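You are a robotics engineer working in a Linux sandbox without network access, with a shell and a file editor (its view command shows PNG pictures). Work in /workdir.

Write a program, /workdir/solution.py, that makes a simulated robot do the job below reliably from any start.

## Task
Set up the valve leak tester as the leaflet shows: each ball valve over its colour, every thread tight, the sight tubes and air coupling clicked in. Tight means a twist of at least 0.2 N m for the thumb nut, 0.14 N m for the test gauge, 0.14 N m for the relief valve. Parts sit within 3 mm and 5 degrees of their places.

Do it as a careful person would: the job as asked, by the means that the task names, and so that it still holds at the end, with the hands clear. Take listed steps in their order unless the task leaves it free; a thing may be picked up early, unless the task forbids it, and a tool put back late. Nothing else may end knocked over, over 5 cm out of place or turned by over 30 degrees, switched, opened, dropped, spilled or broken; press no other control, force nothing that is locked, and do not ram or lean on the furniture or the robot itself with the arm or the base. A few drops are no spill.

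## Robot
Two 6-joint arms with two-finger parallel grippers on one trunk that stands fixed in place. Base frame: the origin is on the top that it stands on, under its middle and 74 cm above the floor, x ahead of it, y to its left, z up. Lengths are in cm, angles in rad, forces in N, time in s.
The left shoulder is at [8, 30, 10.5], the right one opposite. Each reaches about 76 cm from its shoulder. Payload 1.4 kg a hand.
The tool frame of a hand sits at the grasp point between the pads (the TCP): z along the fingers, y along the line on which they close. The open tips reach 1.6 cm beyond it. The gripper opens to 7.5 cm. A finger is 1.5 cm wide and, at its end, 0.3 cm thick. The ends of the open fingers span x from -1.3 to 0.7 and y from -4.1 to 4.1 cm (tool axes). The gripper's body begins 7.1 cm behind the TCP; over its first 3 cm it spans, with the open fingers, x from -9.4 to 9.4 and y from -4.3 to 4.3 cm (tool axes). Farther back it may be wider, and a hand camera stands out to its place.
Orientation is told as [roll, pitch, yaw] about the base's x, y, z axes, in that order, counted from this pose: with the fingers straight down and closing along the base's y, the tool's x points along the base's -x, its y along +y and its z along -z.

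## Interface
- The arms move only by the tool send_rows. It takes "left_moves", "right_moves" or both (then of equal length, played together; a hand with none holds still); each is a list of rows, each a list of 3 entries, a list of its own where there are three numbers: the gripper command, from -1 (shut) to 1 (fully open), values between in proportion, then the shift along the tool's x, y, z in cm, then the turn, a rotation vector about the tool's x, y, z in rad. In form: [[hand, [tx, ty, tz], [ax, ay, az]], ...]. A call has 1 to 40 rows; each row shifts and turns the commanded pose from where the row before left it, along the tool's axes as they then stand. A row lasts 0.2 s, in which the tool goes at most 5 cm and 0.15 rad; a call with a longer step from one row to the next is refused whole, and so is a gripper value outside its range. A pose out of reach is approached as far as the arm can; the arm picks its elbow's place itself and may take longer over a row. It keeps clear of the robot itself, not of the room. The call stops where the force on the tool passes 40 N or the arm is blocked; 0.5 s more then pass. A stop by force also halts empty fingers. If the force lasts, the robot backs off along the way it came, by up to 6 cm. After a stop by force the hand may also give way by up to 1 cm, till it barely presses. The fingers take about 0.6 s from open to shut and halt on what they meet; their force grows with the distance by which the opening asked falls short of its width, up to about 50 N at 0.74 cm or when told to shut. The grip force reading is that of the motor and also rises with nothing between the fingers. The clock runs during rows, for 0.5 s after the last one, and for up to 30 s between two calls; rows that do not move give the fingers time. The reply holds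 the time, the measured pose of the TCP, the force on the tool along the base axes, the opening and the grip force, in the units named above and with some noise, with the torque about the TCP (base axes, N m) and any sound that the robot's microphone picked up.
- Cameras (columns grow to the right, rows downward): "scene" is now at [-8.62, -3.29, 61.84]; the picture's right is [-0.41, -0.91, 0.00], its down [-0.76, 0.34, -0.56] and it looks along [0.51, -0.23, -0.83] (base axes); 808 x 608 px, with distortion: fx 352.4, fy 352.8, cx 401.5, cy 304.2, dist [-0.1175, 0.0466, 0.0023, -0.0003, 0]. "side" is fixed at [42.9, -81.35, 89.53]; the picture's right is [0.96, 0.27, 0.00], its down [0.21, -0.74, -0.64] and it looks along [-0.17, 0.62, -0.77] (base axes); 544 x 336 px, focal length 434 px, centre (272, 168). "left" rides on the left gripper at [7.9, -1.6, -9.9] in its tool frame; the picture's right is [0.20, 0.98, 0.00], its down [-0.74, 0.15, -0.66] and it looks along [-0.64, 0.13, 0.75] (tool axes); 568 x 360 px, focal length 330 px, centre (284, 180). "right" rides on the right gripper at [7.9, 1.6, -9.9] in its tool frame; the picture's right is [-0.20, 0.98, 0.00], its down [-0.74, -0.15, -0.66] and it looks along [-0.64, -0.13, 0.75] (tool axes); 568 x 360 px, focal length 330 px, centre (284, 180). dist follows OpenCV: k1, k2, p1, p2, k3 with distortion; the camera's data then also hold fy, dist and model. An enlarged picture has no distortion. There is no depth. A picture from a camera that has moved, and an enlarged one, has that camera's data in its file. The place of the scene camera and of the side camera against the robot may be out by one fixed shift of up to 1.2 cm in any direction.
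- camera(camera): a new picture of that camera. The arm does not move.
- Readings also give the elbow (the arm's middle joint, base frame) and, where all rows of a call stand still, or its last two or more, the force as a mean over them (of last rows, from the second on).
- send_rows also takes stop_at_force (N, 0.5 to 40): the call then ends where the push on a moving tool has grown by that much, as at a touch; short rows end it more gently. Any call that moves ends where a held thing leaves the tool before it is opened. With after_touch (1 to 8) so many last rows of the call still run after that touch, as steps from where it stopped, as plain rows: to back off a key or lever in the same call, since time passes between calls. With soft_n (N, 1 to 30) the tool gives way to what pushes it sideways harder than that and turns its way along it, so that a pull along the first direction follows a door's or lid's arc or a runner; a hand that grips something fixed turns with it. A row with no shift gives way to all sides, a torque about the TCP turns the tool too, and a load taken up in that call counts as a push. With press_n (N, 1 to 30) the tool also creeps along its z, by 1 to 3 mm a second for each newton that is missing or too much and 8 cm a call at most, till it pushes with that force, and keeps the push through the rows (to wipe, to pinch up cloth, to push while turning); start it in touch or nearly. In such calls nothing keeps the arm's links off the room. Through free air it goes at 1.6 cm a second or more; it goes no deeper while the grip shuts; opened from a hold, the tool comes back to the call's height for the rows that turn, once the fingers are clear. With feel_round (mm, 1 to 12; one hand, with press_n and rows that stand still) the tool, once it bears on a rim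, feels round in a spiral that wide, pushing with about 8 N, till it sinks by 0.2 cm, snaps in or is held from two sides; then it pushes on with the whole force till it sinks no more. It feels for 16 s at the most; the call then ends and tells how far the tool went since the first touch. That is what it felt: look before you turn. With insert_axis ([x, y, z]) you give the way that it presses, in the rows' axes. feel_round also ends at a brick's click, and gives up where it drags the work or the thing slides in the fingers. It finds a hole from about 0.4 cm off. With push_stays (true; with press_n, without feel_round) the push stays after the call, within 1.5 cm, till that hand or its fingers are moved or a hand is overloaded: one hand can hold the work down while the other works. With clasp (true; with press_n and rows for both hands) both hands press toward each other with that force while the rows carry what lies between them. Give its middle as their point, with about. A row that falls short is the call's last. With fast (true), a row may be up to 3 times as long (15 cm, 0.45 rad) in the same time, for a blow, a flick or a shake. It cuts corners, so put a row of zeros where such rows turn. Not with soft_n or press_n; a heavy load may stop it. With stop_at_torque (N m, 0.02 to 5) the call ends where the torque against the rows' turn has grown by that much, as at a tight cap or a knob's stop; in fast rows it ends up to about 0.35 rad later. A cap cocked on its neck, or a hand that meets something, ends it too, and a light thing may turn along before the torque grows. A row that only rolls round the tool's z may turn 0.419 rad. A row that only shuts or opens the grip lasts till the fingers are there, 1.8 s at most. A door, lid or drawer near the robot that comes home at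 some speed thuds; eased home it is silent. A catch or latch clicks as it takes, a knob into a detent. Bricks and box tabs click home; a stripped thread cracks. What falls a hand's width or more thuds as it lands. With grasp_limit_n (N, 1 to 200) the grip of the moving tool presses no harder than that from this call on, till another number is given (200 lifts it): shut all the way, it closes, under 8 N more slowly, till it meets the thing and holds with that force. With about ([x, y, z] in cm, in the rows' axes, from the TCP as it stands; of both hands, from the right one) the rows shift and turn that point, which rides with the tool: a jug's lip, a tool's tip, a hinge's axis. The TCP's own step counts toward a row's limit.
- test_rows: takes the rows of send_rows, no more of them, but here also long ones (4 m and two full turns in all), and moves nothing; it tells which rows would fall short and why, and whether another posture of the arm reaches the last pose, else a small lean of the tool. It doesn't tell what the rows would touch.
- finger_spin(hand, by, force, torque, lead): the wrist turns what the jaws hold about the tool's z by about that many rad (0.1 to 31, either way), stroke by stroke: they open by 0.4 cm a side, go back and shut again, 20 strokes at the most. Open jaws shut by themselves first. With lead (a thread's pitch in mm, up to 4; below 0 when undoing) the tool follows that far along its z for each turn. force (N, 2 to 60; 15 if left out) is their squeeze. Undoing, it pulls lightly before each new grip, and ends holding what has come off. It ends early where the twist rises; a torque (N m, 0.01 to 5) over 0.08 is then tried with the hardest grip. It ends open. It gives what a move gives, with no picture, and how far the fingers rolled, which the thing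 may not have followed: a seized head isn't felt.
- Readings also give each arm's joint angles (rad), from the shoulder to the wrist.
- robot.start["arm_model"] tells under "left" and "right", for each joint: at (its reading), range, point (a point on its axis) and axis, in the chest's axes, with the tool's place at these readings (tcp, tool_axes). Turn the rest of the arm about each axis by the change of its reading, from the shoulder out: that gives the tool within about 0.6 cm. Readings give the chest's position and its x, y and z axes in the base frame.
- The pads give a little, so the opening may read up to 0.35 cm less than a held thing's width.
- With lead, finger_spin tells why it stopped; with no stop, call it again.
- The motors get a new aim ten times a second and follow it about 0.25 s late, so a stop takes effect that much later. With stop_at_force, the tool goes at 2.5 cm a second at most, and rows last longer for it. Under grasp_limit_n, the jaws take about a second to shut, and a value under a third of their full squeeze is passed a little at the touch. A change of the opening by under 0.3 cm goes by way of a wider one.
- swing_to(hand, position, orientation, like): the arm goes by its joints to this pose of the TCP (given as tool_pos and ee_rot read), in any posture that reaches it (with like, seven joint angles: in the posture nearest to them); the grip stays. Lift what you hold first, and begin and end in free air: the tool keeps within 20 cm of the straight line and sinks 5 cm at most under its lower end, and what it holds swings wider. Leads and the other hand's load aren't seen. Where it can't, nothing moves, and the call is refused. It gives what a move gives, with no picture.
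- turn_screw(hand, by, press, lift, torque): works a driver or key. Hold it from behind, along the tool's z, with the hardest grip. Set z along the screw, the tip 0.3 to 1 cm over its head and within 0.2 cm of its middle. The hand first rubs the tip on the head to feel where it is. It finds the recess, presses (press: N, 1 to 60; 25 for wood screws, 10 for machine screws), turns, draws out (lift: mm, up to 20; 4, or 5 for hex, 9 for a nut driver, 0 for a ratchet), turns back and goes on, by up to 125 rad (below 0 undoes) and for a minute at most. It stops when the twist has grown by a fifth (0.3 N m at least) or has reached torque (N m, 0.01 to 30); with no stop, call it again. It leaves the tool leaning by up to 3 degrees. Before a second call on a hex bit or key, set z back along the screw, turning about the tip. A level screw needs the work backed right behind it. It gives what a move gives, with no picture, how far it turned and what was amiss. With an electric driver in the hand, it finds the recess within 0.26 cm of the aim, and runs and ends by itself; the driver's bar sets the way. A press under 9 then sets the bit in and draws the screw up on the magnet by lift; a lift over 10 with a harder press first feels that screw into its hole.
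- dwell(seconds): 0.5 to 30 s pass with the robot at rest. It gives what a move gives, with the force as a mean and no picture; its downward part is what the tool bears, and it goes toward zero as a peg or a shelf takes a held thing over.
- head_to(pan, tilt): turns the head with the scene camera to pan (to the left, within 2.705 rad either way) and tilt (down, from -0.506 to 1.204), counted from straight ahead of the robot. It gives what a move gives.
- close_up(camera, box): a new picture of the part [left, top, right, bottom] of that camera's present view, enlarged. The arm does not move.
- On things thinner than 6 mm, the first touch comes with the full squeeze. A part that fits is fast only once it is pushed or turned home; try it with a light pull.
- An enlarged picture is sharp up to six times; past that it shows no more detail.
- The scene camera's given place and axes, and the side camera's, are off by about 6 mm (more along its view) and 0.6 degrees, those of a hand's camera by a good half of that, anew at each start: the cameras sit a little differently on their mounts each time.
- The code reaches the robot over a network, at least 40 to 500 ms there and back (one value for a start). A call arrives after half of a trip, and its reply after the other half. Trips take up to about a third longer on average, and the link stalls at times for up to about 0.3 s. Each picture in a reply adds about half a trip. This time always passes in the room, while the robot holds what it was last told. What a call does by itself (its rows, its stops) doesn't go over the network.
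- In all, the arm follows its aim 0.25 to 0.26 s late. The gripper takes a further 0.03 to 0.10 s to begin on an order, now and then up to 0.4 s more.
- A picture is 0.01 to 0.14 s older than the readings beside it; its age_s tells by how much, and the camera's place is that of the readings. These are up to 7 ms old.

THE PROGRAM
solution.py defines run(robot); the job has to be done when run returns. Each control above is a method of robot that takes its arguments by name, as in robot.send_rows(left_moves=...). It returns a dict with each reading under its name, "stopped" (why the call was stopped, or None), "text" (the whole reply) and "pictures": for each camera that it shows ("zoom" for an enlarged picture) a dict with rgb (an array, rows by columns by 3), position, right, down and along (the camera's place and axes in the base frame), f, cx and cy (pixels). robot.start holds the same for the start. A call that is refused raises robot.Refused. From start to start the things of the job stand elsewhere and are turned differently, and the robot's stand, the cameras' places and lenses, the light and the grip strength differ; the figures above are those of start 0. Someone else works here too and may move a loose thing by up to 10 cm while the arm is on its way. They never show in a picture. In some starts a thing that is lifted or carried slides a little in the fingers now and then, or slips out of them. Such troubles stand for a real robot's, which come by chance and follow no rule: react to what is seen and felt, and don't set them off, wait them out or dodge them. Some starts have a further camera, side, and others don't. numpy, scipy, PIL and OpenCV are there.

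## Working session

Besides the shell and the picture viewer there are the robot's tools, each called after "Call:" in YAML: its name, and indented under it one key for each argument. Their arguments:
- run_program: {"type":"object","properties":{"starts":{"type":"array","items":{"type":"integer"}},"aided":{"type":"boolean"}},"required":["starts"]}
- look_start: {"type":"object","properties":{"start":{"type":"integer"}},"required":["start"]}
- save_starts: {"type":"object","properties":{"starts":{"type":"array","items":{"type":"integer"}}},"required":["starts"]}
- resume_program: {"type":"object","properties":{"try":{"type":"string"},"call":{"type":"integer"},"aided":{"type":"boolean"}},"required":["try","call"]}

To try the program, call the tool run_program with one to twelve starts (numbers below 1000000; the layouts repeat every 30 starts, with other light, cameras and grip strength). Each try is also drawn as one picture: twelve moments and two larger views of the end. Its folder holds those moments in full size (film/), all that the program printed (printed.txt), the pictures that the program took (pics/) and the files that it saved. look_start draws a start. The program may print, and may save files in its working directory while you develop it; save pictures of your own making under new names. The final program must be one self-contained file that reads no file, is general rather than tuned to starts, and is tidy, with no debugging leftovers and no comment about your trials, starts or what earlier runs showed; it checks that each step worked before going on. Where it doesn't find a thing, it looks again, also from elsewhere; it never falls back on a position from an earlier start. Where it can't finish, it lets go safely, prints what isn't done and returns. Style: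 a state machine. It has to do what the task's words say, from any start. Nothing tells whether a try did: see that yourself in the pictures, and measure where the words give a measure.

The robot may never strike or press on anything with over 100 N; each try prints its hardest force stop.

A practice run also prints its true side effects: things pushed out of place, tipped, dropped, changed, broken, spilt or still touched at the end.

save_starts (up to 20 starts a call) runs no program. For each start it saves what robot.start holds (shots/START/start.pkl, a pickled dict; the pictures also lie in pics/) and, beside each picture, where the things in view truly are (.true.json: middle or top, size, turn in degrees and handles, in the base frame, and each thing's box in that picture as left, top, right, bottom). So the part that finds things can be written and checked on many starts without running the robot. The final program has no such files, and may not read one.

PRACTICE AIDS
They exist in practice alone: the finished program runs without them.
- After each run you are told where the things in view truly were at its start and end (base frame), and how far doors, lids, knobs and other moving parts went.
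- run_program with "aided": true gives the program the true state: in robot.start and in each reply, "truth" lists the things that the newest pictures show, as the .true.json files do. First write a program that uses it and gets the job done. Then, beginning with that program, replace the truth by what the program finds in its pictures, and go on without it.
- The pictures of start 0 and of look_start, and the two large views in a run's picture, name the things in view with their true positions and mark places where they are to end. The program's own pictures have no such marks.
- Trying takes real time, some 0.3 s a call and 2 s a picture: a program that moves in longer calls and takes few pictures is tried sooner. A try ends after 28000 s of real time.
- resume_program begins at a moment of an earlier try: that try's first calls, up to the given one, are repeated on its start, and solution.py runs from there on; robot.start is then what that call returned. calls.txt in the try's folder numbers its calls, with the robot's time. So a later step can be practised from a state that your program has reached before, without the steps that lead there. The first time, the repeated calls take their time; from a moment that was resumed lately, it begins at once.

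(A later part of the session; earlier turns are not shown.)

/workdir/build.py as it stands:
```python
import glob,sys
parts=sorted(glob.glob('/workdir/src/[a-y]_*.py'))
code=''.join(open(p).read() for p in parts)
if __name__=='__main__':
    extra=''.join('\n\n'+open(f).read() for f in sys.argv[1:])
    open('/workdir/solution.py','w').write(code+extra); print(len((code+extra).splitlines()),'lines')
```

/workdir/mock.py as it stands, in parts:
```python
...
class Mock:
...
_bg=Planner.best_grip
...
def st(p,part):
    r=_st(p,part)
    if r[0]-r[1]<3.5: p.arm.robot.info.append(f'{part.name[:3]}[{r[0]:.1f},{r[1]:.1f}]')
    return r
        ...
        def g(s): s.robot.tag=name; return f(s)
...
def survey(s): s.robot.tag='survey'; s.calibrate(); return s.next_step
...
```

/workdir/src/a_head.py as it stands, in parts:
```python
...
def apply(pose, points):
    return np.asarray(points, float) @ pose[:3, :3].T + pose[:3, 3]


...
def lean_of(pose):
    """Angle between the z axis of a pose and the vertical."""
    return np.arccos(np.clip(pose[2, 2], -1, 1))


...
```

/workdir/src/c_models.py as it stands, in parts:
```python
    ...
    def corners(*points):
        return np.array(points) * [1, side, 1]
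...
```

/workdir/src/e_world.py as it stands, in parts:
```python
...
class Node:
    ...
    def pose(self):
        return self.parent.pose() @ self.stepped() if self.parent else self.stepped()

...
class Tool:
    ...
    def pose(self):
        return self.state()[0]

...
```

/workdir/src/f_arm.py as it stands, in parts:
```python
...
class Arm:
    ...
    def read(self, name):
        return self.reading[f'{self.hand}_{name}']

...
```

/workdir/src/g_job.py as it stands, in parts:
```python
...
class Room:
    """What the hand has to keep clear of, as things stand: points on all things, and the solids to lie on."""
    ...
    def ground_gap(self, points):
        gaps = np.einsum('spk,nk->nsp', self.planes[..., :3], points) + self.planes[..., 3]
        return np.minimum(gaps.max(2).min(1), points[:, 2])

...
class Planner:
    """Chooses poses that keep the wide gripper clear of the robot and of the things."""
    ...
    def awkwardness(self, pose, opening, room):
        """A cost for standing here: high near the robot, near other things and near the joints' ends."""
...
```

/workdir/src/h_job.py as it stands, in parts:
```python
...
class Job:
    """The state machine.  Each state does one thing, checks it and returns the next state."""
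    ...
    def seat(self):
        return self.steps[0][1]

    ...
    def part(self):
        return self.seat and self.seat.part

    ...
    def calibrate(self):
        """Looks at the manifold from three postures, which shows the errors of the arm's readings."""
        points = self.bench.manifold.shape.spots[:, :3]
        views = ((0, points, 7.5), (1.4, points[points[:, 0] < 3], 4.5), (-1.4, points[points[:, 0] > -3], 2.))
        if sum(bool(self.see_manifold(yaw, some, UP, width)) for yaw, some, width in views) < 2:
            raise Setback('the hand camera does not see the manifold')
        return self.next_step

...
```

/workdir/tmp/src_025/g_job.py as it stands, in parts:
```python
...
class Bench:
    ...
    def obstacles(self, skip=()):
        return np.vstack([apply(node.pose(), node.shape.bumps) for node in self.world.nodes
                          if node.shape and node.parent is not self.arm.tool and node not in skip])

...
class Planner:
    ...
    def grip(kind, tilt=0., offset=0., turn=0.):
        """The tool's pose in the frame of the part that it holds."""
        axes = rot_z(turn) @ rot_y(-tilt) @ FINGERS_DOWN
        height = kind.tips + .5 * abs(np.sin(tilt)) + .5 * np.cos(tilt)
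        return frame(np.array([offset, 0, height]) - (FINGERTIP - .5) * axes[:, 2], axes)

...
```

```bash
cd /workdir; sed -n 251,480p src/g_job.py
```

```text
        shown[shown > 0] *= self.shown(view, cells[shown > 0])
        size = min(part.shape.radius(), 4) / cell
        fine, wide = (cv2.GaussianBlur(shown.reshape(2 * count, -1), (0, 0), share * size) for share in (.6, 1.8))
        strength = (fine - 1.5 * wide).clip(0)
        peaks = (strength == cv2.dilate(strength, np.ones((int(2 * size) + 1,) * 2))) & (strength > .025)
        places = cells[peaks.ravel()]
        places = places[np.argsort((12 + norm((places - near)[:, :2])) / np.sqrt(strength[peaks]))]
        return [place for place in places if norm(self.walls[:, :2] - place[:2]).min(initial=9) > 1.5]

    def recognise(self, view, part, place, guesses=()):
        """Tries a fallen part in all attitudes at a place; returns the enlarged view, and matches with their poses."""
        long = part.name == 'plate'
        close = self.look_closer(view, place, 48 if long else 19)
        views = [close.shrunk(place, fineness) for fineness in ((5, 10, 20) if long else (9, 17, 30))]
        reach = 10 if long else 1.2 + .4 * np.ptp(part.shape.bumps[:, 2])
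        found = [self.world.polished(views, part, pose) for pose in (*guesses, *likely_poses(views[0], part, place, reach))]
        part.put(None, frame(AWAY), FIXED)
        others = np.array([other.middle() for other in self.parts if other is not part and other.name != 'plate'])
        return views[-1], [(match - .008 * lean_of(pose), pose) for match, pose in found
                           if long or norm(others - apply(pose, part.shape.middle())).min() > 1.4]


# ---------------------------------------------------------------- ways and grips

YAWS = np.radians(np.arange(-180, 180, 10))
TILTS = (0, .15, -.15, .3, -.3, .45, -.45, .6, -.6, .75, .9)


@dataclass
class Grip:
    pose: np.ndarray        # the tool in the frame of the part
    width: float
    opening: float
    cost: float = 0.


def grip_on(part, tilt=0., offset=0., turn=0., hold=None):
    width, tips = hold or (part.kind.width, part.kind.tips)
    axes = rot_z(turn) @ rot_y(-tilt) @ FINGERS_DOWN
    pads = np.array([offset, 0, tips + .5 * abs(np.sin(tilt)) + .5 * abs(np.cos(tilt))])
    opening = width + 2 * part.kind.spare
    if part.fallen and part.name != 'plate' and part.parent is None:
        opening = max(opening, 2 * part.shape.radius() + .75)
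    return Grip(frame(pads - (FINGERTIP - .5) * axes[:, 2], axes), width, opening, 6 * abs(tilt) + offset ** 2)


class Planner:
    """Chooses poses that keep the wide gripper clear of the robot and of the things."""

    def __init__(self, bench):
        self.bench, self.arm, self.kinematics = bench, bench.arm, bench.arm.kinematics

    def wall_gap(self, pose, opening):
        walls = self.bench.walls[norm(self.bench.walls[:, :2] - pose[:2, 3]) < 20]
        return self.arm.body_gap(pose, opening, np.c_[walls, np.ones(len(walls))]) if len(walls) else 9.

    def awkwardness(self, pose, opening, room):
        """A cost for standing here: high near the robot, near other things and near the joints' ends."""
        arm = self.arm
        margin = self.kinematics.margin(arm.tool.joints_for(pose, np.zeros(6))) if pose[2, 2] < -.4 else 0
        if margin < arm.JOINT_MARGIN + .01:
            return np.inf
        fingers, body = (room.ground_gap(apply(pose, corners)).min() for corners in arm.corners(opening))
        cost = 10 * max(.2 - margin, 0) + 4 * max(2.5 - arm.robot_gap(pose, opening), 0) ** 2
        cost += 40 * max(.15 - fingers, 0) + 20 * max(1.3 - body, 0) ** 2 + 2 * max(1.5 - self.wall_gap(pose, opening), 0)
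        points = room.points[norm(room.points[:, :2] - pose[:2, 3]) < 18]
        if len(points):
            cost += 20 * max(.6 - arm.finger_gap(pose, opening, points), 0)
            cost += 8 * max(1.5 - arm.body_gap(pose, opening, np.c_[points, np.zeros(len(points))]), 0) ** 2
        return cost

    def stances(self, part, pose):
        """The poses that are the same to a part as this one, with their costs, the cheapest first."""
        if part.name == 'plate':
            return [(0, pose)]
        turned = [(yaw, tipped_to(pose[:3, 2]) @ rot_z(self.kinematics.bearing(pose[:3, 3]) + yaw)) for yaw in YAWS]
        return sorted(((.4 * abs(yaw) + 30 * axes[2, 1] ** 2, frame(pose[:3, 3], axes))
                       for yaw, axes in turned if abs(axes[2, 1]) < .45), key=lambda option: option[0])

    def best_stance(self, part, stances, grip, room):
        """The least cost of holding a part in one of these stances and of rising from there, and that stance."""
        best, rise = (np.inf, None), max(part.kind.top - part.kind.tips, part.kind.lead_in) + .6
        for cost, stance in stances:
            if cost < best[0]:
                cost += self.awkwardness(stance @ grip.pose, grip.opening, room)
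            if cost < best[0]:
                cost += .5 * self.awkwardness(shifted(stance @ grip.pose, rise * UP), grip.opening, room)
            if cost < best[0]:
                best = (cost, stance)
        return best

    def grips(self, part):
        """The ways to hold a part; a fallen one may need any in which the fingers miss its wider portions."""
        if part.name == 'plate':
            return [grip_on(part, *way) for way in product(TILTS, (0, -1, 1, -2, 2), (0, PI))]
        if not part.fallen:
            return [grip_on(part, tilt) for tilt in TILTS]
        bumps = part.shape.bumps
        grips = [grip_on(part, tilt, hold=hold) for tilt, hold in product(np.arange(-31, 32) * .1, {None, part.kind.foot or None})]
        return [grip for grip in grips if self.arm.finger_gap(
            grip.pose, grip.width, np.vstack([bumps[np.abs(bumps[:, 1]) > grip.width / 2 + .1], AWAY])) > .1]

    def rests(self, part, most_lean):
        """Poses in which a part can be stood or laid on the mat."""
        leans = [lean for lean in part.kind.leans if lean < most_lean]
        ways = [np.eye(3)] + [rot_z(yaw) @ rot_y(lean) for yaw in YAWS[::4] for lean in leans]
        return [frame(place - (part.shape.bumps @ axes[2]).min() * UP, axes)
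                for place in self.bench.clearings() for axes in ways]

    def best_way(self, part, seat):
        """The grip, the stance for taking the part, and a pose to lay it down in first if no one grip will do."""
        room, grips = Room(self.bench, part), self.grips(part)
        stations = [part.pose(), seat]
        if part.fallen and part.kind.leans:
            stations += self.rests(part, lean_of(part.pose()) + .2)
        stances = [self.stances(part, station) for station in stations]
        costs = np.array([[self.best_stance(part, some, grip, room)[0] for grip in grips] for some in stances])
        costs[1] += [grip.cost for grip in grips]
        costs[2:] += [.1 * grip.cost + 2 for grip in grips]
        moves = (costs[:, None] + costs).min(2)
        onward = np.where(np.arange(len(stations)) == 1, 0, np.inf)
        for _ in range(2):
            onward[2:] = (moves + onward).min(1)[2:]
        goal = (moves[0] + onward).argmin()
        if (moves[0] + onward)[goal] > (90 if part.fallen else 1000):
            raise Setback(f'the {part.name} is out of reach')
        grip = grips[(costs[0] + costs[goal]).argmin()]
        return grip, self.best_stance(part, stances[0], grip, room)[1], stations[goal] if goal > 1 else None

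    def round_part(self, part, yaw):
        """The tool's pose for turning an upright part, at a yaw from the outward direction."""
        place = part.place() + .1 * UP
        return frame(place, rot_z(self.kinematics.bearing(place) + yaw)) @ grip_on(part).pose

    def stroke(self, part):
        """The first and the last yaw of the longest free clockwise turn round a part."""
        yaws, room = np.linspace(1.9, -1.9, 39), Room(self.bench, part)
        costs = np.array([self.awkwardness(self.round_part(part, yaw), grip_on(part).opening, room) for yaw in yaws])
        for allowed in (2, 5, 9, 14):
            runs = np.flatnonzero(np.diff(np.r_[0, costs < allowed, 0])).reshape(-1, 2)
            first, last = max(runs, key=np.diff, default=(0, 0))
            if last - first > 10:
                return yaws[first], yaws[last - 1]
        raise Setback(f'there is no room to turn the {part.name}')

    def vantage(self, points, facing, yaw, width, heights, screens):
        """A pose, with about this yaw, from which the hand's camera sees most of these points well."""
        arm, kinematics, options = self.arm, self.kinematics, []
        bearings = kinematics.bearing(points.mean(0)) + np.linspace(-1.4, 1.4, 15)
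        for bearing, distance, height, turn in product(bearings, range(12, 48, 5), heights, YAWS[8:29:2]):
            pose = kinematics.pose(kinematics.around(bearing, distance, height), turn)
            camera = pose @ arm.camera.local
            seen, rays = apply(inverse(camera), points), camera[:3, 3] - points
            inside = (np.abs(seen[:, 0]) < .78 * seen[:, 2]) & (np.abs(seen[:, 1] + .08 * seen[:, 2]) < .4 * seen[:, 2])
            worth = inside * np.sqrt((16 * rays @ facing / norm(rays) ** 2).clip(0, 1))
            options.append((20 * (1 - worth.mean()) + 2 * abs(turn - yaw), pose, worth))
        room, best = Room(self.bench), (np.inf, None)
        for cost, pose, worth in sorted(options, key=lambda option: option[0]):
            if cost < best[0]:
                own = [(Balls(arm.balls(kinematics.solve(pose))[0]), frame())]
                own += [(finger.shape, inverse(pose @ frame([0, side * width / 2, 0]))) for side, finger in arm.fingers.items()]
                cost += 20 * (worth * ~unhidden(own + screens, apply(pose, arm.camera.local[:3, 3]), points)).mean()
            if cost < best[0]:
                best = min(best, (cost + 3 * self.awkwardness(pose, width, room), pose), key=lambda option: option[0])
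        if best[0] == np.inf:
            raise Setback('there is no place to look from')
        return best[1]

    def travel(self, pose, width=None, speed=1.):
        """Up, across at a height that clears everything on the way, and down."""
        arm, kinematics = self.arm, self.kinematics
        start, carried = arm.planned, [node for node in self.bench.parts if node.parent is arm.tool]
        ends = [(kinematics.bearing(end[:3, 3]), kinematics.distance(end[:3, 3])) for end in (start, pose)]
        track = np.array([kinematics.around(*polar, 0) for polar in np.linspace(*ends, 40)])
        points = Room(self.bench).points
        aside = norm(points[:, None, :2] - track[:, :2]).min(1)
        hull = np.vstack([*arm.corners(arm.read('opening'))] + [apply(part.local, part.shape.bumps) for part in carried])
        hull = np.vstack([hull @ between(start, pose, share)[:3, :3].T for share in (0, .5, 1)])
        for berth in (4.7, .7):
            under = np.where(aside < (norm(hull[:, :2])[:, None] + berth).clip(6), points[:, 2], 2).max(1)
            height = (under + 1.2 - hull[:, 2]).max() + sum(.1 * part.shape.radius() for part in carried)
            if kinematics.distance(pose[:3, 3]) > 20 or arm.reaches(shifted(pose, max(height - pose[2, 3], 0) * UP)):
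                break
        if start[2, 3] < height - .3:
            arm.plan_line(shifted(start, (height - start[2, 3]) * UP), speed, lean=True)
        arm.width = arm.width if width is None else width
        over = arm.leaned(shifted(pose, max(height - pose[2, 3], 0) * UP))
        arm.plan(self.way_across(arm.planned, over), speed)
        if over[2, 3] > pose[2, 3] + .01:
            arm.plan([arm.leaned(between(shifted(pose, (over[2, 3] - pose[2, 3]) * UP), pose, share))
                      for share in (.25, .5, .75)] + [pose], .7 * speed)
        arm.go()

    def way_across(self, start, end):
        """Poses on a curve round the arm's base, bulging out or in where the hand would near the robot or a bin."""
        arm, kinematics, plate = self.arm, self.kinematics, self.bench.plate
        first, last = kinematics.solve(start), kinematics.solve(end)
        count = int(np.abs(last - first).max() / .12) + 2
        opening = max(arm.width, arm.read('opening'))

        def gaps(pose):
            own, wall = arm.robot_gap(pose, opening), self.wall_gap(pose, opening)
            if plate.parent is arm.tool:
                rim = apply(pose @ plate.local, plate.shape.bumps[:58])
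                own = min(own, norm(rim[:, :2] - kinematics.base[:2]).min() - 5.5, norm(rim[:, :2]).min() - 6)
                wall = min(wall, norm(rim[::4, None] - self.bench.walls).min(initial=9) - 1.5)
            return np.array([own, wall])
        wanted = np.minimum(gaps(start), gaps(end)).clip(None, 2.)
        ways = []
        for bulge in (0, -3, 3, -6, 6, -9, 9, -12):
            poses = []
            for share in np.arange(1, count) / count:
                pose = kinematics.forward(first + share * (last - first))
                pose[2, 3] = start[2, 3] + share * (end[2, 3] - start[2, 3])
                outward = rot_z(kinematics.bearing(pose[:3, 3]))[:, 0]
                poses.append(shifted(pose, bulge * min(4 * share, 4 - 4 * share, 1) * outward))
            try:
                poses = [arm.leaned(pose) for pose in poses]
            except Setback:
                continue
            ways.append((max(((wanted - gaps(pose)) * [1, .6]).max() for pose in poses), poses))
            if ways[-1][0] < .3:
                break
        if not ways:
            raise Setback('there is no way across')
        return min(ways, key=lambda way: way[0])[1] + [end]
```

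```bash
cd /workdir; sed -n 1,290p src/h_job.py
```

```text
# ---------------------------------------------------------------- the job

PLATE_TOP = FLANGE + PLATE_THICKNESS
WASHER = .09


class Seat:
    """A place on the manifold and the part that goes there."""

    def __init__(self, label, name, *place):
        self.label, self.name, self.local = label, name, frame(np.add(place, (0, .03, 0)))
        self.part = None


class Job:
    """The state machine.  Each state does one thing, checks it and returns the next state."""
    SETBACKS_PER_STEP = 12

    def __init__(self, robot):
        self.bench = Bench(robot)
        self.robot, self.arm, self.world = robot, self.bench.arm, self.bench.world
        self.planner = Planner(self.bench)
        self.valve_seats = [Seat(f'ball valve {i + 1}', 'valve', x, 0, 0) for i, x in enumerate(HOLES)]
        left, right = (Seat(f'thumb nut {i + 1}', 'nut', x, 0, PLATE_TOP) for i, x in enumerate(STUDS))
        gauge, relief = (Seat(name, name, *PORTS[name], WASHER) for name in ('gauge', 'relief valve'))
        clicked = [Seat('air coupling', 'coupling', *PORTS['coupling'], 0)]
        clicked += [Seat(f'sight tube {i + 1}', 'tube', x, 0, PLATE_TOP) for i, x in enumerate(HOLES)]
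        self.outer_seats = [left, right, gauge, relief, *clicked]
        # The plate rocks on the valves, so both nuts come down on it before either is tightened.
        self.steps = [(self.survey, None), (self.calibrate, None), (self.find_the_rest, None), (self.read_colours, None),
                      *[(self.place, seat) for seat in self.valve_seats],
                      (self.place, Seat('clamp plate', 'plate', 0, 0, FLANGE)),
                      *[(state, seat) for seat in (left, right) for state in (self.place, self.run_down)],
                      (self.tighten, right), (self.tighten, left),
                      *[(state, seat) for seat in (gauge, relief) for state in (self.place, self.run_down, self.tighten)],
                      *[(self.place, seat) for seat in clicked],
                      (self.park, None), (self.inspect, None)]
        self.unseen = [self.bench.manifold, self.bench.plate, *self.bench.trays, *self.bench.nuts]
        self.grip = self.stance = self.rest = None
        self.setbacks, self.catches, self.idle_twists = 0, 0, []

    @property
    def step(self):
        return self.steps[0][0]

    @property
    def seat(self):
        return self.steps[0][1]

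    @property
    def part(self):
        return self.seat and self.seat.part

    def run(self):
        state = self.step
        while state:
            if self.setbacks >= self.SETBACKS_PER_STEP:
                self.give_up()
                break
            try:
                state = state()
            except (Setback, self.robot.Refused) as trouble:
                print(f'Setback: {trouble}.')
                self.setbacks += 1
                state = self.recover
        for state, seat in self.steps:
            print('Not done:', state.__name__.replace('_', ' '), seat.label if seat else '')
        if not self.steps:
            print('The leak tester is set up.')

    def next_step(self):
        self.steps.pop(0)
        self.setbacks = self.catches = 0
        return self.step if self.steps else None

    # ------------------------------------------------------------ looking

    def lookouts(self):
        """Places round the arm's base from which the hand sees the bench and leaves it free to the scene camera."""
        kinematics, room = self.arm.kinematics, Room(self.bench)
        poses = [kinematics.pose(kinematics.around(self.bench.heading + turn * kinematics.side, 22, 15))
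                 for turn in (1, -1, 0, 1.6, -1.6, .5, -.5)]
        return [pose for pose in poses if self.planner.awkwardness(pose, self.arm.width, room) < 4]

    def tour(self):
        """Pauses where the arm stands, and then at one lookout after the other."""
        yield
        for pose in self.lookouts():
            self.planner.travel(pose)
            yield

    def look_from(self, yaw, points, facing=UP, width=FULL_OPENING, heights=(10.5, 14.5), screens=()):
        self.planner.travel(self.planner.vantage(points, facing, yaw, width, heights, list(screens)), width)
        return self.bench.look()

    def look_round(self, yaw, place, radius, heights=(10.5, 14.5)):
        """A picture of the surroundings of a place, from where other things hide little of them."""
        others = [(node.shape, inverse(node.pose())) for node in self.world.nodes
                  if node.shape and node.name not in ('finger', 'forearm', 'upper arm') and node is not self.part]
        points = place + np.vstack([ring(share * radius, 0, count=8)[0] for share in (.3, 1)])
        view = self.look_from(yaw, points, heights=heights, screens=others)
        self.bench.fit(view, self.bench.manifold)
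        return view

    def see_manifold(self, yaw, points, facing=UP, width=FULL_OPENING):
        bench, pose = self.bench, self.bench.manifold.pose()
        view = self.look_from(yaw, apply(pose, points), pose[:3, :3] @ facing, width)
        return bench.fit(view, bench.manifold, .65) or bench.spot(view, bench.manifold)

    def still_there(self):
        """Looks whether the loose part stands where it was, and refines its place."""
        owner = self.part.parent or self.part
        owner.loosen((.15, .15, .12, .003, .003, .01))
        view = self.bench.look()
        return self.bench.fit(view, owner, .55 if self.part.fallen else .62) and self.world.rate(view, [self.part])[0] > .5

    def look_at_held(self):
        """Measures how the part sits in the fingers, where it may have slid, and where its seat is."""
        view, part = self.bench.look(), self.part
        if not self.holding():
            raise Setback(f'the {part.name} has slipped out of the fingers')
        long = part.name == 'plate'
        part.loosen((.03, .01, .03, .005, .01, .003 * long))
        steady, covariance = self.world.fit(view, [part], .4, keep=False), self.world.covariance.copy()
        part.loosen((.5, .02, .5, .02, .2, .02 * long))
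        if self.world.fit(view, [part], keep=False) < max(steady + .06, .66):
            self.world.covariance = covariance
        self.world.fit(view, [part])
        self.bench.fit(view, self.bench.manifold)

    def seated_height(self, view=None):
        """Measures how high the part stands over its seat; endless if it is not seen upright there."""
        view, part = view or self.bench.look(), self.part
        self.bench.fit(view, self.bench.manifold) or self.world.fit(view, [part])
        offset = part.local[:3, 3] - self.seat.local[:3, 3]
        if self.world.rate(view, [part])[0] < .5 or norm(offset[:2]) > .25 or lean_of(part.local) > .07:
            return np.inf
        return offset[2]

    def sits_well(self, view=None):
        """Looks afresh whether the part has come to rest on its seat."""
        part = self.part
        rest = part.kind.rest if part.kind.pitch and self.step in (self.place, self.run_down) else 0
        height = rest if self.step == self.place else np.clip(part.local[2, 3] - self.seat.local[2, 3], 0, rest)
        part.put(self.bench.manifold, shifted(self.seat.local, height * UP), (.1, .1, .15, .02, .02, 0))
        return self.seated_height(view) < rest + .25

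    # ------------------------------------------------------------ small moves

    def seat_pose(self):
        return self.bench.manifold.pose() @ self.seat.local

    def tool_over_seat(self, height):
        """The tool's pose that stands the held part upright at a height over its seat."""
        return shifted(self.seat_pose() @ self.stance, height * UP) @ inverse(self.part.local)

    def tool_over_part(self, gap):
        """The tool's pose straight above its grip, with the fingertips higher than the part by a gap."""
        pose = self.part.pose() @ self.grip.pose
        top = apply(self.part.pose(), self.part.shape.bumps)[:, 2].max()
        return shifted(pose, (top + gap - apply(pose, self.arm.corners(self.grip.opening)[0])[:, 2].min()) * UP)

    def height(self):
        return (self.part.place() - self.seat_pose()[:3, 3])[2]

    def bring_to(self, height, free=False):
        self.arm.plan_line(self.tool_over_seat(height), .3)
        self.arm.go(free)

    def rise(self, by):
        self.arm.plan_line(shifted(self.arm.pose(), by * UP), .6, lean=True)
        self.arm.go()

    def holding(self):
        return self.arm.width == 0 and -.45 < self.arm.read('opening') - self.grip.width < .25

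    def grasp(self, squeeze):
        self.arm.set_width(0, grasp_limit_n=squeeze)
        if not self.holding():
            raise Setback(f'the fingers missed the {self.part.name}')

    def held_stance(self, pose):
        """The cost and the stance in which the part, as it sits in the fingers, is best brought to a pose."""
        grip = Grip(inverse(self.part.local), self.grip.width, self.grip.opening)
        return self.planner.best_stance(self.part, self.planner.stances(self.part, pose), grip, Room(self.bench))

    def reach_round(self, yaw):
        """Brings the open fingers down round the seated part."""
        arm, part = self.arm, self.part
        self.grip, above = grip_on(part), (part.kind.top - part.kind.tips + .8) * UP
        self.planner.travel(arm.leaned(shifted(self.planner.round_part(part, yaw), above)), self.grip.opening)
        if self.seated_height() == np.inf:
            raise Setback(f'the {part.name} is not seen on its seat')
        arm.settle(arm.leaned(shifted(self.planner.round_part(part, yaw), above)), .4)
        arm.plan_line(self.planner.round_part(part, yaw), .5, lean=True)
        arm.go()

    def turn(self, start, end):
        yaws = np.linspace(start, end, int(abs(end - start) / .1) + 2)[1:]
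        self.arm.plan([self.planner.round_part(self.part, yaw) for yaw in yaws])
        self.arm.go(free=self.arm.width > 0)
        return self.arm.read('moment')[2]

    def stop_and_feel(self):
        self.arm.rows, self.arm.aim_known = [], False
        self.arm.take(self.robot.dwell(seconds=1))

    # ------------------------------------------------------------ states: getting to know the bench

    def survey(self):
        bench = self.bench
        for _ in self.tour():
            view = bench.look('scene')
            self.unseen = [thing for thing in self.unseen if not bench.spot(view, thing)]
            if bench.manifold not in self.unseen:
                bench.raise_walls()
                return self.next_step
        raise Setback('the manifold is not to be seen')

    def calibrate(self):
        """Looks at the manifold from three postures, which shows the errors of the arm's readings."""
        points = self.bench.manifold.shape.spots[:, :3]
        views = ((0, points, 7.5), (1.4, points[points[:, 0] < 3], 4.5), (-1.4, points[points[:, 0] > -3], 2.))
        if sum(bool(self.see_manifold(yaw, some, UP, width)) for yaw, some, width in views) < 2:
            raise Setback('the hand camera does not see the manifold')
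        return self.next_step

    def find_the_rest(self):
        if not self.spot_unseen():
            raise Setback(f'the {self.unseen[0].name} is not to be seen')
        self.bench.raise_walls()
        return self.next_step

    def spot_unseen(self):
        for _ in self.tour():
            for camera in (self.arm.hand, 'scene') if self.unseen else ():
                view = self.bench.look(camera)
                self.unseen = [thing for thing in self.unseen if not self.bench.spot(view, thing)]
            if not self.unseen:
                return True
        return False

    def read_colours(self):
        for yaw in (0, 1.5, -1.5, .7, -.7):
            unread = SQUARES[self.bench.strip.max(1) < .7]
            if len(unread):
                self.see_manifold(yaw, unread[:1] if self.setbacks else unread, np.array([0, -1., 0]))
        if (self.bench.strip.max(1) < .4).sum() > 1:
            raise Setback('the colours on the manifold cannot be read')
        return self.next_step

    # ------------------------------------------------------------ states: a part from its place to its seat

    def choose(self):
        """The loose part for this seat: one that has fallen, the valve of its colour, else the nearest."""
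        if self.part and self.part.fallen:
            return self.part
        loose = [part for part in self.bench.parts if part.name == self.seat.name and part.parent is not self.bench.manifold]
        loose.sort(key=lambda part: norm(part.place() - self.seat_pose()[:3, 3]))
        if self.seat.name != 'valve':
            return loose[0]
        squares = self.bench.strip[self.valve_seats.index(self.seat):] + .02
        valves = np.array([valve.votes for valve in loose]) + .02
        alike = (squares / squares.sum(1, keepdims=True)) @ (valves / valves.sum(1, keepdims=True)).T
        return loose[linear_sum_assignment(alike.round(1), maximize=True)[1][0]]

    def place(self):
        """Chooses a part and takes the open hand over it."""
        self.seat.part = part = self.choose()
        if part.name == 'plate' and part.pose()[:3, 0] @ self.seat_pose()[:3, 0] < 0:
            part.local = part.local @ frame(axes=rot_z(PI))
        self.grip, stance, self.rest = self.planner.best_way(part, self.seat_pose())
        part.local = part.local @ inverse(part.pose()) @ stance
        self.planner.travel(self.tool_over_part(.8), self.grip.opening)
        if not self.still_there():
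            return self.look_for
        return self.pick_up if self.choose().colour == part.colour else self.place

    def pick_up(self):
        arm, part, kind = self.arm, self.part, self.part.kind
        arm.settle(self.tool_over_part(.5), .6)
        arm.plan_line(self.tool_over_part(.5), .5)
        arm.plan_line(part.pose() @ self.grip.pose, .5)
        arm.go()
        self.still_there()
        arm.settle(part.pose() @ self.grip.pose, .2)
        self.grasp(kind.squeeze)
        local = inverse(arm.pose()) @ part.pose()
```

```bash
cd /workdir; sed -n 291,570p src/h_job.py; cat mock.py
```

```text
        if part.fallen:
            local[:3, :3] = self.grip.pose[:3, :3].T
        local[1, 3] = 0
        part.put(arm.tool, local, (.1, .03, .08, .015, .03 + .04 * part.fallen, .015 * (part.name == 'plate' or part.fallen)))
        arm.load_point, arm.sounds = local[:3, 3], ''
        arm.plan_load(-kind.weight, 2)
        self.rise(min(kind.lead_in, 1.7) + .8)
        self.look_at_held()
        return self.carry if self.rest is None else self.lay_down

    def carry(self):
        kind = self.part.kind
        cost, stance = self.held_stance(self.seat_pose())
        if cost > 60 and kind.leans:
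            self.rest = None
            return self.lay_down
        if cost == np.inf:
            raise Setback(f'the {self.part.name} sits askew in the fingers')
        self.stance = inverse(self.seat_pose()) @ stance
        self.planner.travel(self.arm.leaned(self.tool_over_seat(kind.lead_in + 1.2)), speed=.6 if kind.weight else 1)
        self.look_at_held()
        return self.align

    def align(self):
        kind = self.part.kind
        self.bring_to(kind.lead_in + .4, free=not self.catches)
        self.look_at_held()
        self.arm.settle(self.tool_over_seat(kind.lead_in + .2), .12, self.part.local[:3, 3])
        return self.insert

    def insert(self):
        """Lowers the part by short steps, so that the soft arm pushes only gently where it catches."""
        kind = self.part.kind
        self.arm.sounds = ''
        while self.height() > kind.rest + .15:
            before = self.height()
            self.bring_to(max(before - .65, kind.rest - .2))
            if kind.weight:
                self.look_at_held()
            if self.height() > before - .12 or lean_of(self.part.pose()) > (.04 if kind.weight else .12):
                self.catches += 1
                if self.catches % 5 == 0:
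                    raise Setback(f'the {self.part.name} does not go in')
                return self.align
        return self.click if kind.clicks else self.let_go

    def click(self):
        """Pushes harder step by step until the catch is heard."""
        for force in (4, 9, 14, 19, 24):
            if 'snap' not in self.arm.sounds:
                self.arm.plan_load(force, 1)
                self.bring_to(max(self.height() - .25, -.1))
        if 'snap' not in self.arm.sounds:
            raise Setback(f'the {self.part.name} has not clicked in')
        self.arm.plan_load(2, 2)
        self.bring_to(self.height())
        return self.let_go

    def let_go(self):
        arm, part, kind = self.arm, self.part, self.part.kind
        if kind.weight:
            arm.plan_load(0, 3)
            arm.go(free=False)
        arm.set_width(self.grip.opening)
        arm.load = 0
        part.put(self.bench.manifold, self.seat.local, SEATED)
        self.rise(kind.top - kind.tips + 1)
        if not self.sits_well() or 'pop' in arm.sounds:
            raise Setback(f'the {part.name} is not seen to sit well')
        return self.next_step

    # ------------------------------------------------------------ states: threads

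    def run_down(self):
        """Spins the part down its thread, stroke by stroke, until it all but touches."""
        arm, part, kind = self.arm, self.part, self.part.kind
        first, last = self.planner.stroke(part)
        self.reach_round(first)
        expected = np.inf
        for _ in range(int(2 * kind.rest / kind.pitch * 2 * PI / (first - last)) + 3):
            height = self.seated_height()
            if height == np.inf:
                raise Setback(f'the {part.name} is not seen on its seat')
            angle = min((height - .02) / kind.pitch * 2 * PI, first - last)
            if angle < .6 or expected < height < .1:
                return self.next_step
            expected = height - .4 * angle / (2 * PI) * kind.pitch
            self.grasp(14)
            self.idle_twists.append(self.turn(first, first - angle))
            arm.set_width(self.grip.opening)
            part.local[2, 3] -= angle / (2 * PI) * kind.pitch
            part.loosen((0, 0, .03, 0, 0, 0))
            self.turn(first - angle, first)
        raise Setback(f'the {part.name} does not take its thread')

    def tighten(self):
        """Turns on in small steps until the twist, beyond the joints' friction, is twice what is asked."""
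        arm, kind = self.arm, self.part.kind
        friction = np.median(self.idle_twists)
        first, last = self.planner.stroke(self.part)
        self.reach_round(first)
        for _ in range(int(16 / (first - last)) + 1):
            self.grasp(200)
            yaw, twist = first, .1
            while yaw > last and twist < 2 * kind.twist:
                step = min(.07 if twist > .06 else .25, yaw - last + .01)
                twist, yaw = self.turn(yaw, yaw - step) - friction, yaw - step
            arm.set_width(self.grip.opening)
            if twist >= 2 * kind.twist:
                break
            self.turn(yaw, first)
        self.rise(kind.top - kind.tips + 1)
        self.part.loosen((0, 0, .1, 0, 0, 0))
        if self.seated_height() > .15 or twist < 2 * kind.twist:
            raise Setback(f'the {self.part.name} does not come tight')
        return self.next_step

    # ------------------------------------------------------------ states: when something has gone wrong

    def recover(self):
        """Gets the hand clear and decides where to take the step up again."""
        arm, part = self.arm, self.part
        self.stop_and_feel()
        if not part:
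            return self.step
        if part.parent is arm.tool and self.holding():
            arm.load = -part.kind.weight
            self.rise(np.clip(part.kind.lead_in + 1.2 - self.height(), .5, 4))
            self.look_at_held()
            return self.lay_down if self.rest is not None or part.kind.leans and self.setbacks % 3 == 0 else self.carry
        if part.parent is arm.tool:
            part.lose()
        arm.load = 0
        if self.grip and arm.width < self.grip.opening:
            arm.set_width(self.grip.opening)
        if arm.pose()[2, 3] < 13:
            self.rise(3)
        if part.parent is self.bench.manifold:
            return self.verify
        if part.fallen:
            part.lose()
        return self.search if part.fallen else self.place

    def verify(self):
        """Looks from other sides whether a part sits on its seat; if not, it has to be fitted anew."""
        part = self.part
        for yaw in (1.2, -1.2, 0) if 'pop' not in self.arm.sounds else ():
            if self.sits_well(self.look_round(yaw, part.middle() + part.kind.top / 2 * UP, min(part.shape.radius() + 1, 9))):
                return self.next_step if self.step in (self.place, self.verify) else self.step
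        order = [self.place, self.run_down, self.tighten, self.verify] if part.kind.pitch else [self.place, self.verify]
        self.steps[:0] = [(state, self.seat) for state in order[:order.index(self.step)]]
        part.lose()
        return self.search

    def look_for(self):
        """A loose thing is not where it was: someone has moved it, or it has been knocked out of its place."""
        self.setbacks += 1
        self.unseen = [self.part.parent or self.part]
        if not self.part.fallen and self.setbacks < 4 and self.spot_unseen():
            return self.place
        self.part.lose()
        return self.search

    def search(self):
        """Looks for a lost part round where it was last known, and then from all the lookouts."""
        bench, part = self.bench, self.part
        near = Room(bench).ground_under(part.lost_at[None])[0] + UP

        def views():
            for yaw in np.roll((1.2, -1.2, 0), self.setbacks):
                yield self.look_round(yaw, near, 8, heights=(14.5,))
                yield bench.look('scene')
            for _ in self.tour():
                yield bench.look()
                yield bench.look('scene')
        for view in views():
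            if view.eye is bench.scene_camera:
                bench.fit(view, bench.manifold)
            for place in bench.clues(view, part, near)[:2]:
                match, pose = max(bench.recognise(view, part, place)[1], key=lambda pair: pair[0], default=(0, None))
                if match > .58:
                    part.put(None, pose, FALLEN)
                    return self.study
        raise Setback(f'the {part.name} is not to be found')

    def study(self):
        """Looks at a fallen part from side after side until the pictures agree on how it lies."""
        part, sightings, guesses = self.part, [], [self.part.pose()]

        def support(pose):
            return np.mean([max([match for match, other in found if alike(part, pose, other)] + [.5]) for found in sightings])
        for count, yaw in enumerate((1.2, -1.2, .2, -1.8, 1.8), 1):
            middle = part.middle()
            view = self.look_round(yaw, middle, min(part.shape.radius() + 2, 9))
            close, found = self.bench.recognise(view, part, middle, guesses)
            sightings.append(found)
            poses = sorted((pose for some in sightings[::-1] for _, pose in some), key=support, reverse=True)
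            guesses = [poses[0], next((pose for pose in poses if not alike(part, pose, poses[0])), poses[0])]
            match, pose = self.world.polished([close], part, guesses[0])
            part.put(None, pose if match > .6 else guesses[0], (3, 3, 3, .06, .06, .06))
            if count > 1 and match > .6 < support(guesses[0]) > support(guesses[1]) + .012 * (5 - count) - .001:
                self.world.accept(self.world.refine(close, [part]))
                return self.place
            if count > 1 and support(guesses[0]) < .56:
                break
        raise Setback(f'it is not clear how the {part.name} lies')

    def lay_down(self):
        """Puts the part down on the mat, so that it can be gripped anew."""
        arm, part = self.arm, self.part
        self.setbacks += 1
        options = [(*self.held_stance(rest), 4 * lean_of(rest))
                   for rest in (self.planner.rests(part, PI) if self.rest is None else [self.rest])]
        cost, stance, _ = min(options, key=lambda option: option[0] + option[2], default=(np.inf, None, 0))
        self.rest = None
        if cost == np.inf:
            raise Setback(f'there is no place to lay the {part.name} down')
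        self.planner.travel(arm.leaned(shifted(stance, 1.5 * UP) @ inverse(part.local)))
        self.look_at_held()
        for height in np.arange(.5, -1, -.25):
            arm.plan_line(shifted(stance, height * UP) @ inverse(part.local), .3)
            arm.go(free=False)
            if height < .1 and part.place()[2] > stance[2, 3] + height + .12:
                break
        arm.set_width(max(self.grip.opening, 2 * part.shape.radius() + .75))
        part.fallen = True
        part.put(None, stance, FALLEN)
        self.rise(np.ptp(part.shape.bumps @ stance[2, :3]) + 1)
        return self.study

    def give_up(self):
        """Puts down what the hand holds and takes it clear, as far as that can be done."""
        for move in (self.stop_and_feel, self.put_away, lambda: self.arm.set_width(max(self.arm.width, 5.5)),
                     lambda: self.rise(5), self.withdraw):
            try:
                move()
            except (Setback, self.robot.Refused) as trouble:
                print(f'Setback: {trouble}.')

    def put_away(self):
        """Sets a held part down on the mat or, failing that, on what lies under it."""
        part = self.part
        if part and part.parent is self.arm.tool and self.holding():
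            if part.kind.leans:
                self.lay_down()
            else:
                points = apply(part.pose(), part.shape.bumps)
                self.rise(-(points - Room(self.bench).ground_under(points))[:, 2].min())

    # ------------------------------------------------------------ states: the end

    def withdraw(self):
        poses = self.lookouts()
        if poses:
            self.planner.travel(poses[0])
        else:
            self.rise(6)

    def park(self):
        self.withdraw()
        return self.next_step

    def inspect(self):
        """Looks the finished tester over; a part that does not seem to be in its seat is looked into."""
        bench = self.bench
        view = bench.look_closer(bench.look('scene'), apply(bench.manifold.pose(), [0, 2, 2]), 50)
        if bench.fit(view, bench.manifold):
            ratings = [(self.world.rate(view, [seat.part]), seat) for seat in self.outer_seats]
            doubtful = [(self.verify, seat) for (edges, _, count), seat in ratings if count > 40 and edges < .45]
            self.steps += doubtful + [(self.park, None)] * bool(doubtful)
        return self.next_step


def run(robot):
    Job(robot).run()
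import build, sys, time, pickle, os, json
exec(build.code); import truth
np.set_printoptions(suppress=True,linewidth=220,precision=2)
class Refused(Exception): pass
class Mock:
    Refused=Refused
    def __init__(s,n): s.start=truth.start(n); s.start.setdefault('text',''); s.job=None; s.calls=0; s.rows=0; s.pics=0; s.lim=0; s.worst={}; s.tag=''
    def bind(s,job):
        s.job=job; a=job.arm; s.k=a.kinematics; s.q=a.joints.copy(); s.cmd=s.k.forward(s.q); s.open=7.5
    def reply(s):
        a=s.job.arm; h=a.hand; q=s.q.copy(); k=s.k
        q=np.array(a.joints) if s.follow else q
        s.q=q.copy(); r=q.copy(); r[0]*=-k.side; r[4]=k.side*(r[4]-PI/2)+PI/2; r[5]*=k.side
        s.calls+=1
        return {'stopped':None,'text':'heard: snap','clock':0,f'{h}_joint angles':[r[0],r[1],0,r[2],r[3],r[4],r[5]],f'{h}_opening':s.open,f'{h}_moment':[0,0,1. if s.lim==200 and s.open>0 and a.width==0 else 0]}
    follow=True
    def send_rows(s,grasp_limit_n=None,**m):
        rows=list(m.values())[0]; s.rows+=len(rows); assert len(rows)<=40
        s.lim=grasp_limit_n or s.lim
        for g,t,r in rows: assert norm(np.array(t))<=5 and norm(np.array(r))<=.15
        w=(rows[-1][0]+1)/2*7.5; s.open=w if w>0 else s.job.part.kind.width-.05
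        return s.reply()
    def swing_to(s,**k): return s.reply()
    def dwell(s,**k): return s.reply()
def place_truth(b,n):
    T=truth.things(n); get=lambda name:[t for t in T if t['name']==name]
    p=truth.start(n)['pictures']['scene']; v=b.view_of('scene',p)
    pl=get('clamp plate'); m=search(v,b.manifold,(30,0),55,.4,72)[0][1]
    if pl and (np.array(pl[0]['centre'])-m[:3,3])@m[:3,1]<0: m=m@frame(axes=rot_z(PI))
    b.manifold.put(None,m,FIXED)
    b.plate.put(None,frame([*pl[0]['centre'][:2],1.2],rot_z(np.radians(pl[0]['yaw']))) if pl else shifted(m@frame([0,16,0]),-1.6*UP),FIXED)
    for tray,name,dflt in zip(b.trays,('ball valve','sight tube','test gauge'),((-24,-6),(25,-2),(29,15))):
        c=get(name); z=tray.local[2,3]
        if len(c)==6:
            P=np.array([t['centre'][:2] for t in c]); mid=P.mean(0); d=np.linalg.svd(P-mid)[2][0]; tray.put(None,frame([*mid,z],rot_z(np.arctan2(d[1],d[0]))),FIXED)
        elif name=='test gauge' and c: tray.put(None,frame([*c[0]['centre'][:2],z],rot_z(np.radians(c[0]['yaw']))),FIXED)
        else:
            f=search(v,tray,m[:3,3],45,.4,72)[0]; tray.put(None,f[1] if f[0]>.6 else frame([*apply(m,[*dflt,0])[:2],z],m[:3,:3]),FIXED)
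    c=[t['centre'][:2] for t in get('thumb nut')]+[apply(m,[-22,14,0])[:2],apply(m,[-26,5,0])[:2]]
    for nut,x in zip(b.nuts,c): nut.put(None,frame([*x,0]),FIXED)
    b.note_cover(v); b.raise_walls()
    b.strip=np.eye(3)[[1,0,2,2,1,0]]
    for valve,c in zip(b.trays[0].family()[1:],(0,1,2,2,1,0)): valve.colour=np.eye(3)[c]*3
World.fit=lambda *a,**k:.9; World.rate=lambda *a:(.9,1,100); Bench.fit=lambda *a,**k:.9
def look(b,c=None): b.robot.pics+=1
Bench.look=look
_step=Arm.step_to
def step(a,j):
    _step(a,j); R=a.robot; job=R.job; pose=a.kinematics.forward(j); b=job.bench
    if R.key!=(len(job.steps),R.tag): R.key=(len(job.steps),R.tag); R.pts=b.obstacles(skip=[job.part] if job.seat else [])
    o=max(a.width,R.open); pts=R.pts[norm(R.pts[:,:2]-pose[:2,3])<16]; g={'self':a.robot_gap(pose,o)}
    if len(pts): g['finger']=a.finger_gap(pose,o,pts); g['body']=a.body_gap(pose,o,np.c_[pts,np.zeros(len(pts))])
    w=b.walls[norm(b.walls[:,:2]-pose[:2,3])<16]
    if len(w): g['wall']=a.body_gap(pose,o,np.c_[w,np.zeros(len(w))])
    for k,v in g.items():
        if v<R.worst.get(k,(99,))[0]: R.worst[k]=(round(float(v),1),job.seat and job.seat.label,R.tag)
Arm.step_to=step
_bg=Planner.best_grip
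def bg(p,part,seat):
    g,st=_bg(p,part,seat); t=np.arcsin(g[0,2]*np.sign(-g[0,0]))
    if abs(t)>.01 or abs(g[0,3]+1.28*np.sin(t)*np.sign(-g[0,0]))>.3: p.arm.robot.info.append(f'{part.name[:5]}:{t:.2f}'+(f'/{g[0,3]:.1f}' if part.name=='plate' else ''))
    return g,st
Planner.best_grip=bg
_st=Planner.stroke
def st(p,part):
    r=_st(p,part)
    if r[0]-r[1]<3.5: p.arm.robot.info.append(f'{part.name[:3]}[{r[0]:.1f},{r[1]:.1f}]')
    return r
Planner.stroke=st
for name in 'place pick_up carry insert click let_go run_down tighten recover park'.split():
    def w(f,name):
        def g(s): s.robot.tag=name; return f(s)
        g.__name__=name; return g
    setattr(Job,name,w(getattr(Job,name),name))
def survey(s): s.robot.tag='survey'; s.calibrate(); return s.next_step
Job.survey=survey
def click(s): s.bring_to(0); return s.let_go
Job.click=click
if __name__=='__main__':
  for n in map(int,sys.argv[1:]):
    t0=time.time(); R=Mock(n); R.info=[]; R.key=None; job=Job(R); R.bind(job); place_truth(job.bench,n); k=job.arm.kinematics; m=job.bench.manifold.pose()
    print(n,job.arm.hand,'r',[round(float(k.distance(apply(m,[*p,0])))) for p in [(-13.8,0),(0,0),(13.8,0),*PORTS.values()]],'trays',[round(float(k.distance(t.place()))) for t in job.bench.trays+job.bench.nuts+[job.bench.plate]],flush=True)
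    job.run(); print('   ',R.calls,'calls',R.rows,'rows',R.pics,'pics',f'{time.time()-t0:.0f}s',R.worst,' '.join(dict.fromkeys(R.info)),flush=True)
```

```bash
cd /workdir; cp mock.py tmp/mock_old.py; python3 - <<'E'
s=open('mock.py').read()
s=s.replace("s.open=w if w>0 else s.job.part.kind.width-.05","s.open=w if w>0 else s.job.grip.width-.05")
s=s.replace("valve.colour=np.eye(3)[c]*3","valve.votes=np.eye(3)[c]*3")
s=s.replace("R.pts=b.obstacles(skip=[job.part] if job.seat else [])","R.room=Room(b,job.part if job.steps else None); R.pts=R.room.points")
s=s.replace("    for k,v in g.items():","    f,bd=(R.room.ground_gap(apply(pose,c)).min() for c in a.corners(o)); g['fground']=f; g['bground']=bd\n    for k,v in g.items():")
s=s.replace("job.seat and job.seat.label","job.steps and job.seat and job.seat.label")
a=s.index("_bg=Planner.best_grip"); b=s.index("_st=Planner.stroke")
s=s[:a]+'''_bg=Planner.best_way
def bg(p,part,seat):
    t0=time.process_time(); g,st,rest=_bg(p,part,seat); t=np.arctan2(g.pose[0,2],-g.pose[2,2]); t=-t
    if part.fallen: p.arm.robot.info.append(f'\\n     WAY {part.name} lean {np.degrees(lean_of(part.pose())):.0f} grip {np.degrees(t):.0f} w{g.width} tool {np.degrees(np.arccos(-(st@g.pose)[2,2])):.0f} cost {p.awkwardness(st@g.pose,g.opening,Room(p.bench,part)):.1f} rest {rest is not None and round(np.degrees(lean_of(rest)))} {time.process_time()-t0:.0f}s')
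    elif abs(t)>.01 or g.cost>.5: p.arm.robot.info.append(f'{part.name[:5]}:{t:.2f}'+(f'/{g.cost:.1f}' if part.name=='plate' else ''))
    return g,st,rest
Planner.best_way=bg
'''+s[b:]
s=s.replace("'place pick_up carry insert click let_go run_down tighten recover park'","'place pick_up carry insert click let_go run_down tighten recover park lay_down calibrate'")
s=s.replace("def survey(s): s.robot.tag='survey'; s.calibrate(); return s.next_step\nJob.survey=survey","""def survey(s): return s.next_step
for name in ('survey','find_the_rest','read_colours','inspect'): setattr(Job,name,survey)
def study(s): s.part.local=s.part.local.copy(); return s.place
Job.study=study
_sh=Job.seated_height
def sh(s,view=None):
    return _sh(s,1)
Job.seated_height=sh""")
open('mock.py','w').write(s)
E
python3 mock.py 1 0
```

```text
1 left r [27, 20, 22, 29, 27, 27] trays [31, 30, 43, 37, 43, 36]
The leak tester is set up.
    349 calls 3584 rows 98 pics 29s {'self': (3.6, None, 'calibrate'), 'finger': (0.4, 'ball valve 6', 'insert'), 'body': (4.1, 'gauge', 'pick_up'), 'wall': (2.7, 'gauge', 'place'), 'fground': (0.4, 'ball valve 6', 'insert'), 'bground': (4.8, 'clamp plate', 'pick_up')} plate:-0.15/0.9
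0 right r [28, 30, 37, 34, 36, 39] trays [19, 36, 56, 34, 47, 46]
The leak tester is set up.
    347 calls 3562 rows 98 pics 24s {'self': (2.3, 'ball valve 6', 'pick_up'), 'wall': (2.1, 'clamp plate', 'pick_up'), 'fground': (0.4, 'ball valve 3', 'insert'), 'bground': (3.3, 'air coupling', 'insert'), 'finger': (0.4, 'ball valve 3', 'insert'), 'body': (3.7, 'air coupling', 'insert')} valve:0.15 plate:-0.15/0.9 gauge:-0.45 relie:-0.30 coupl:-0.75
```

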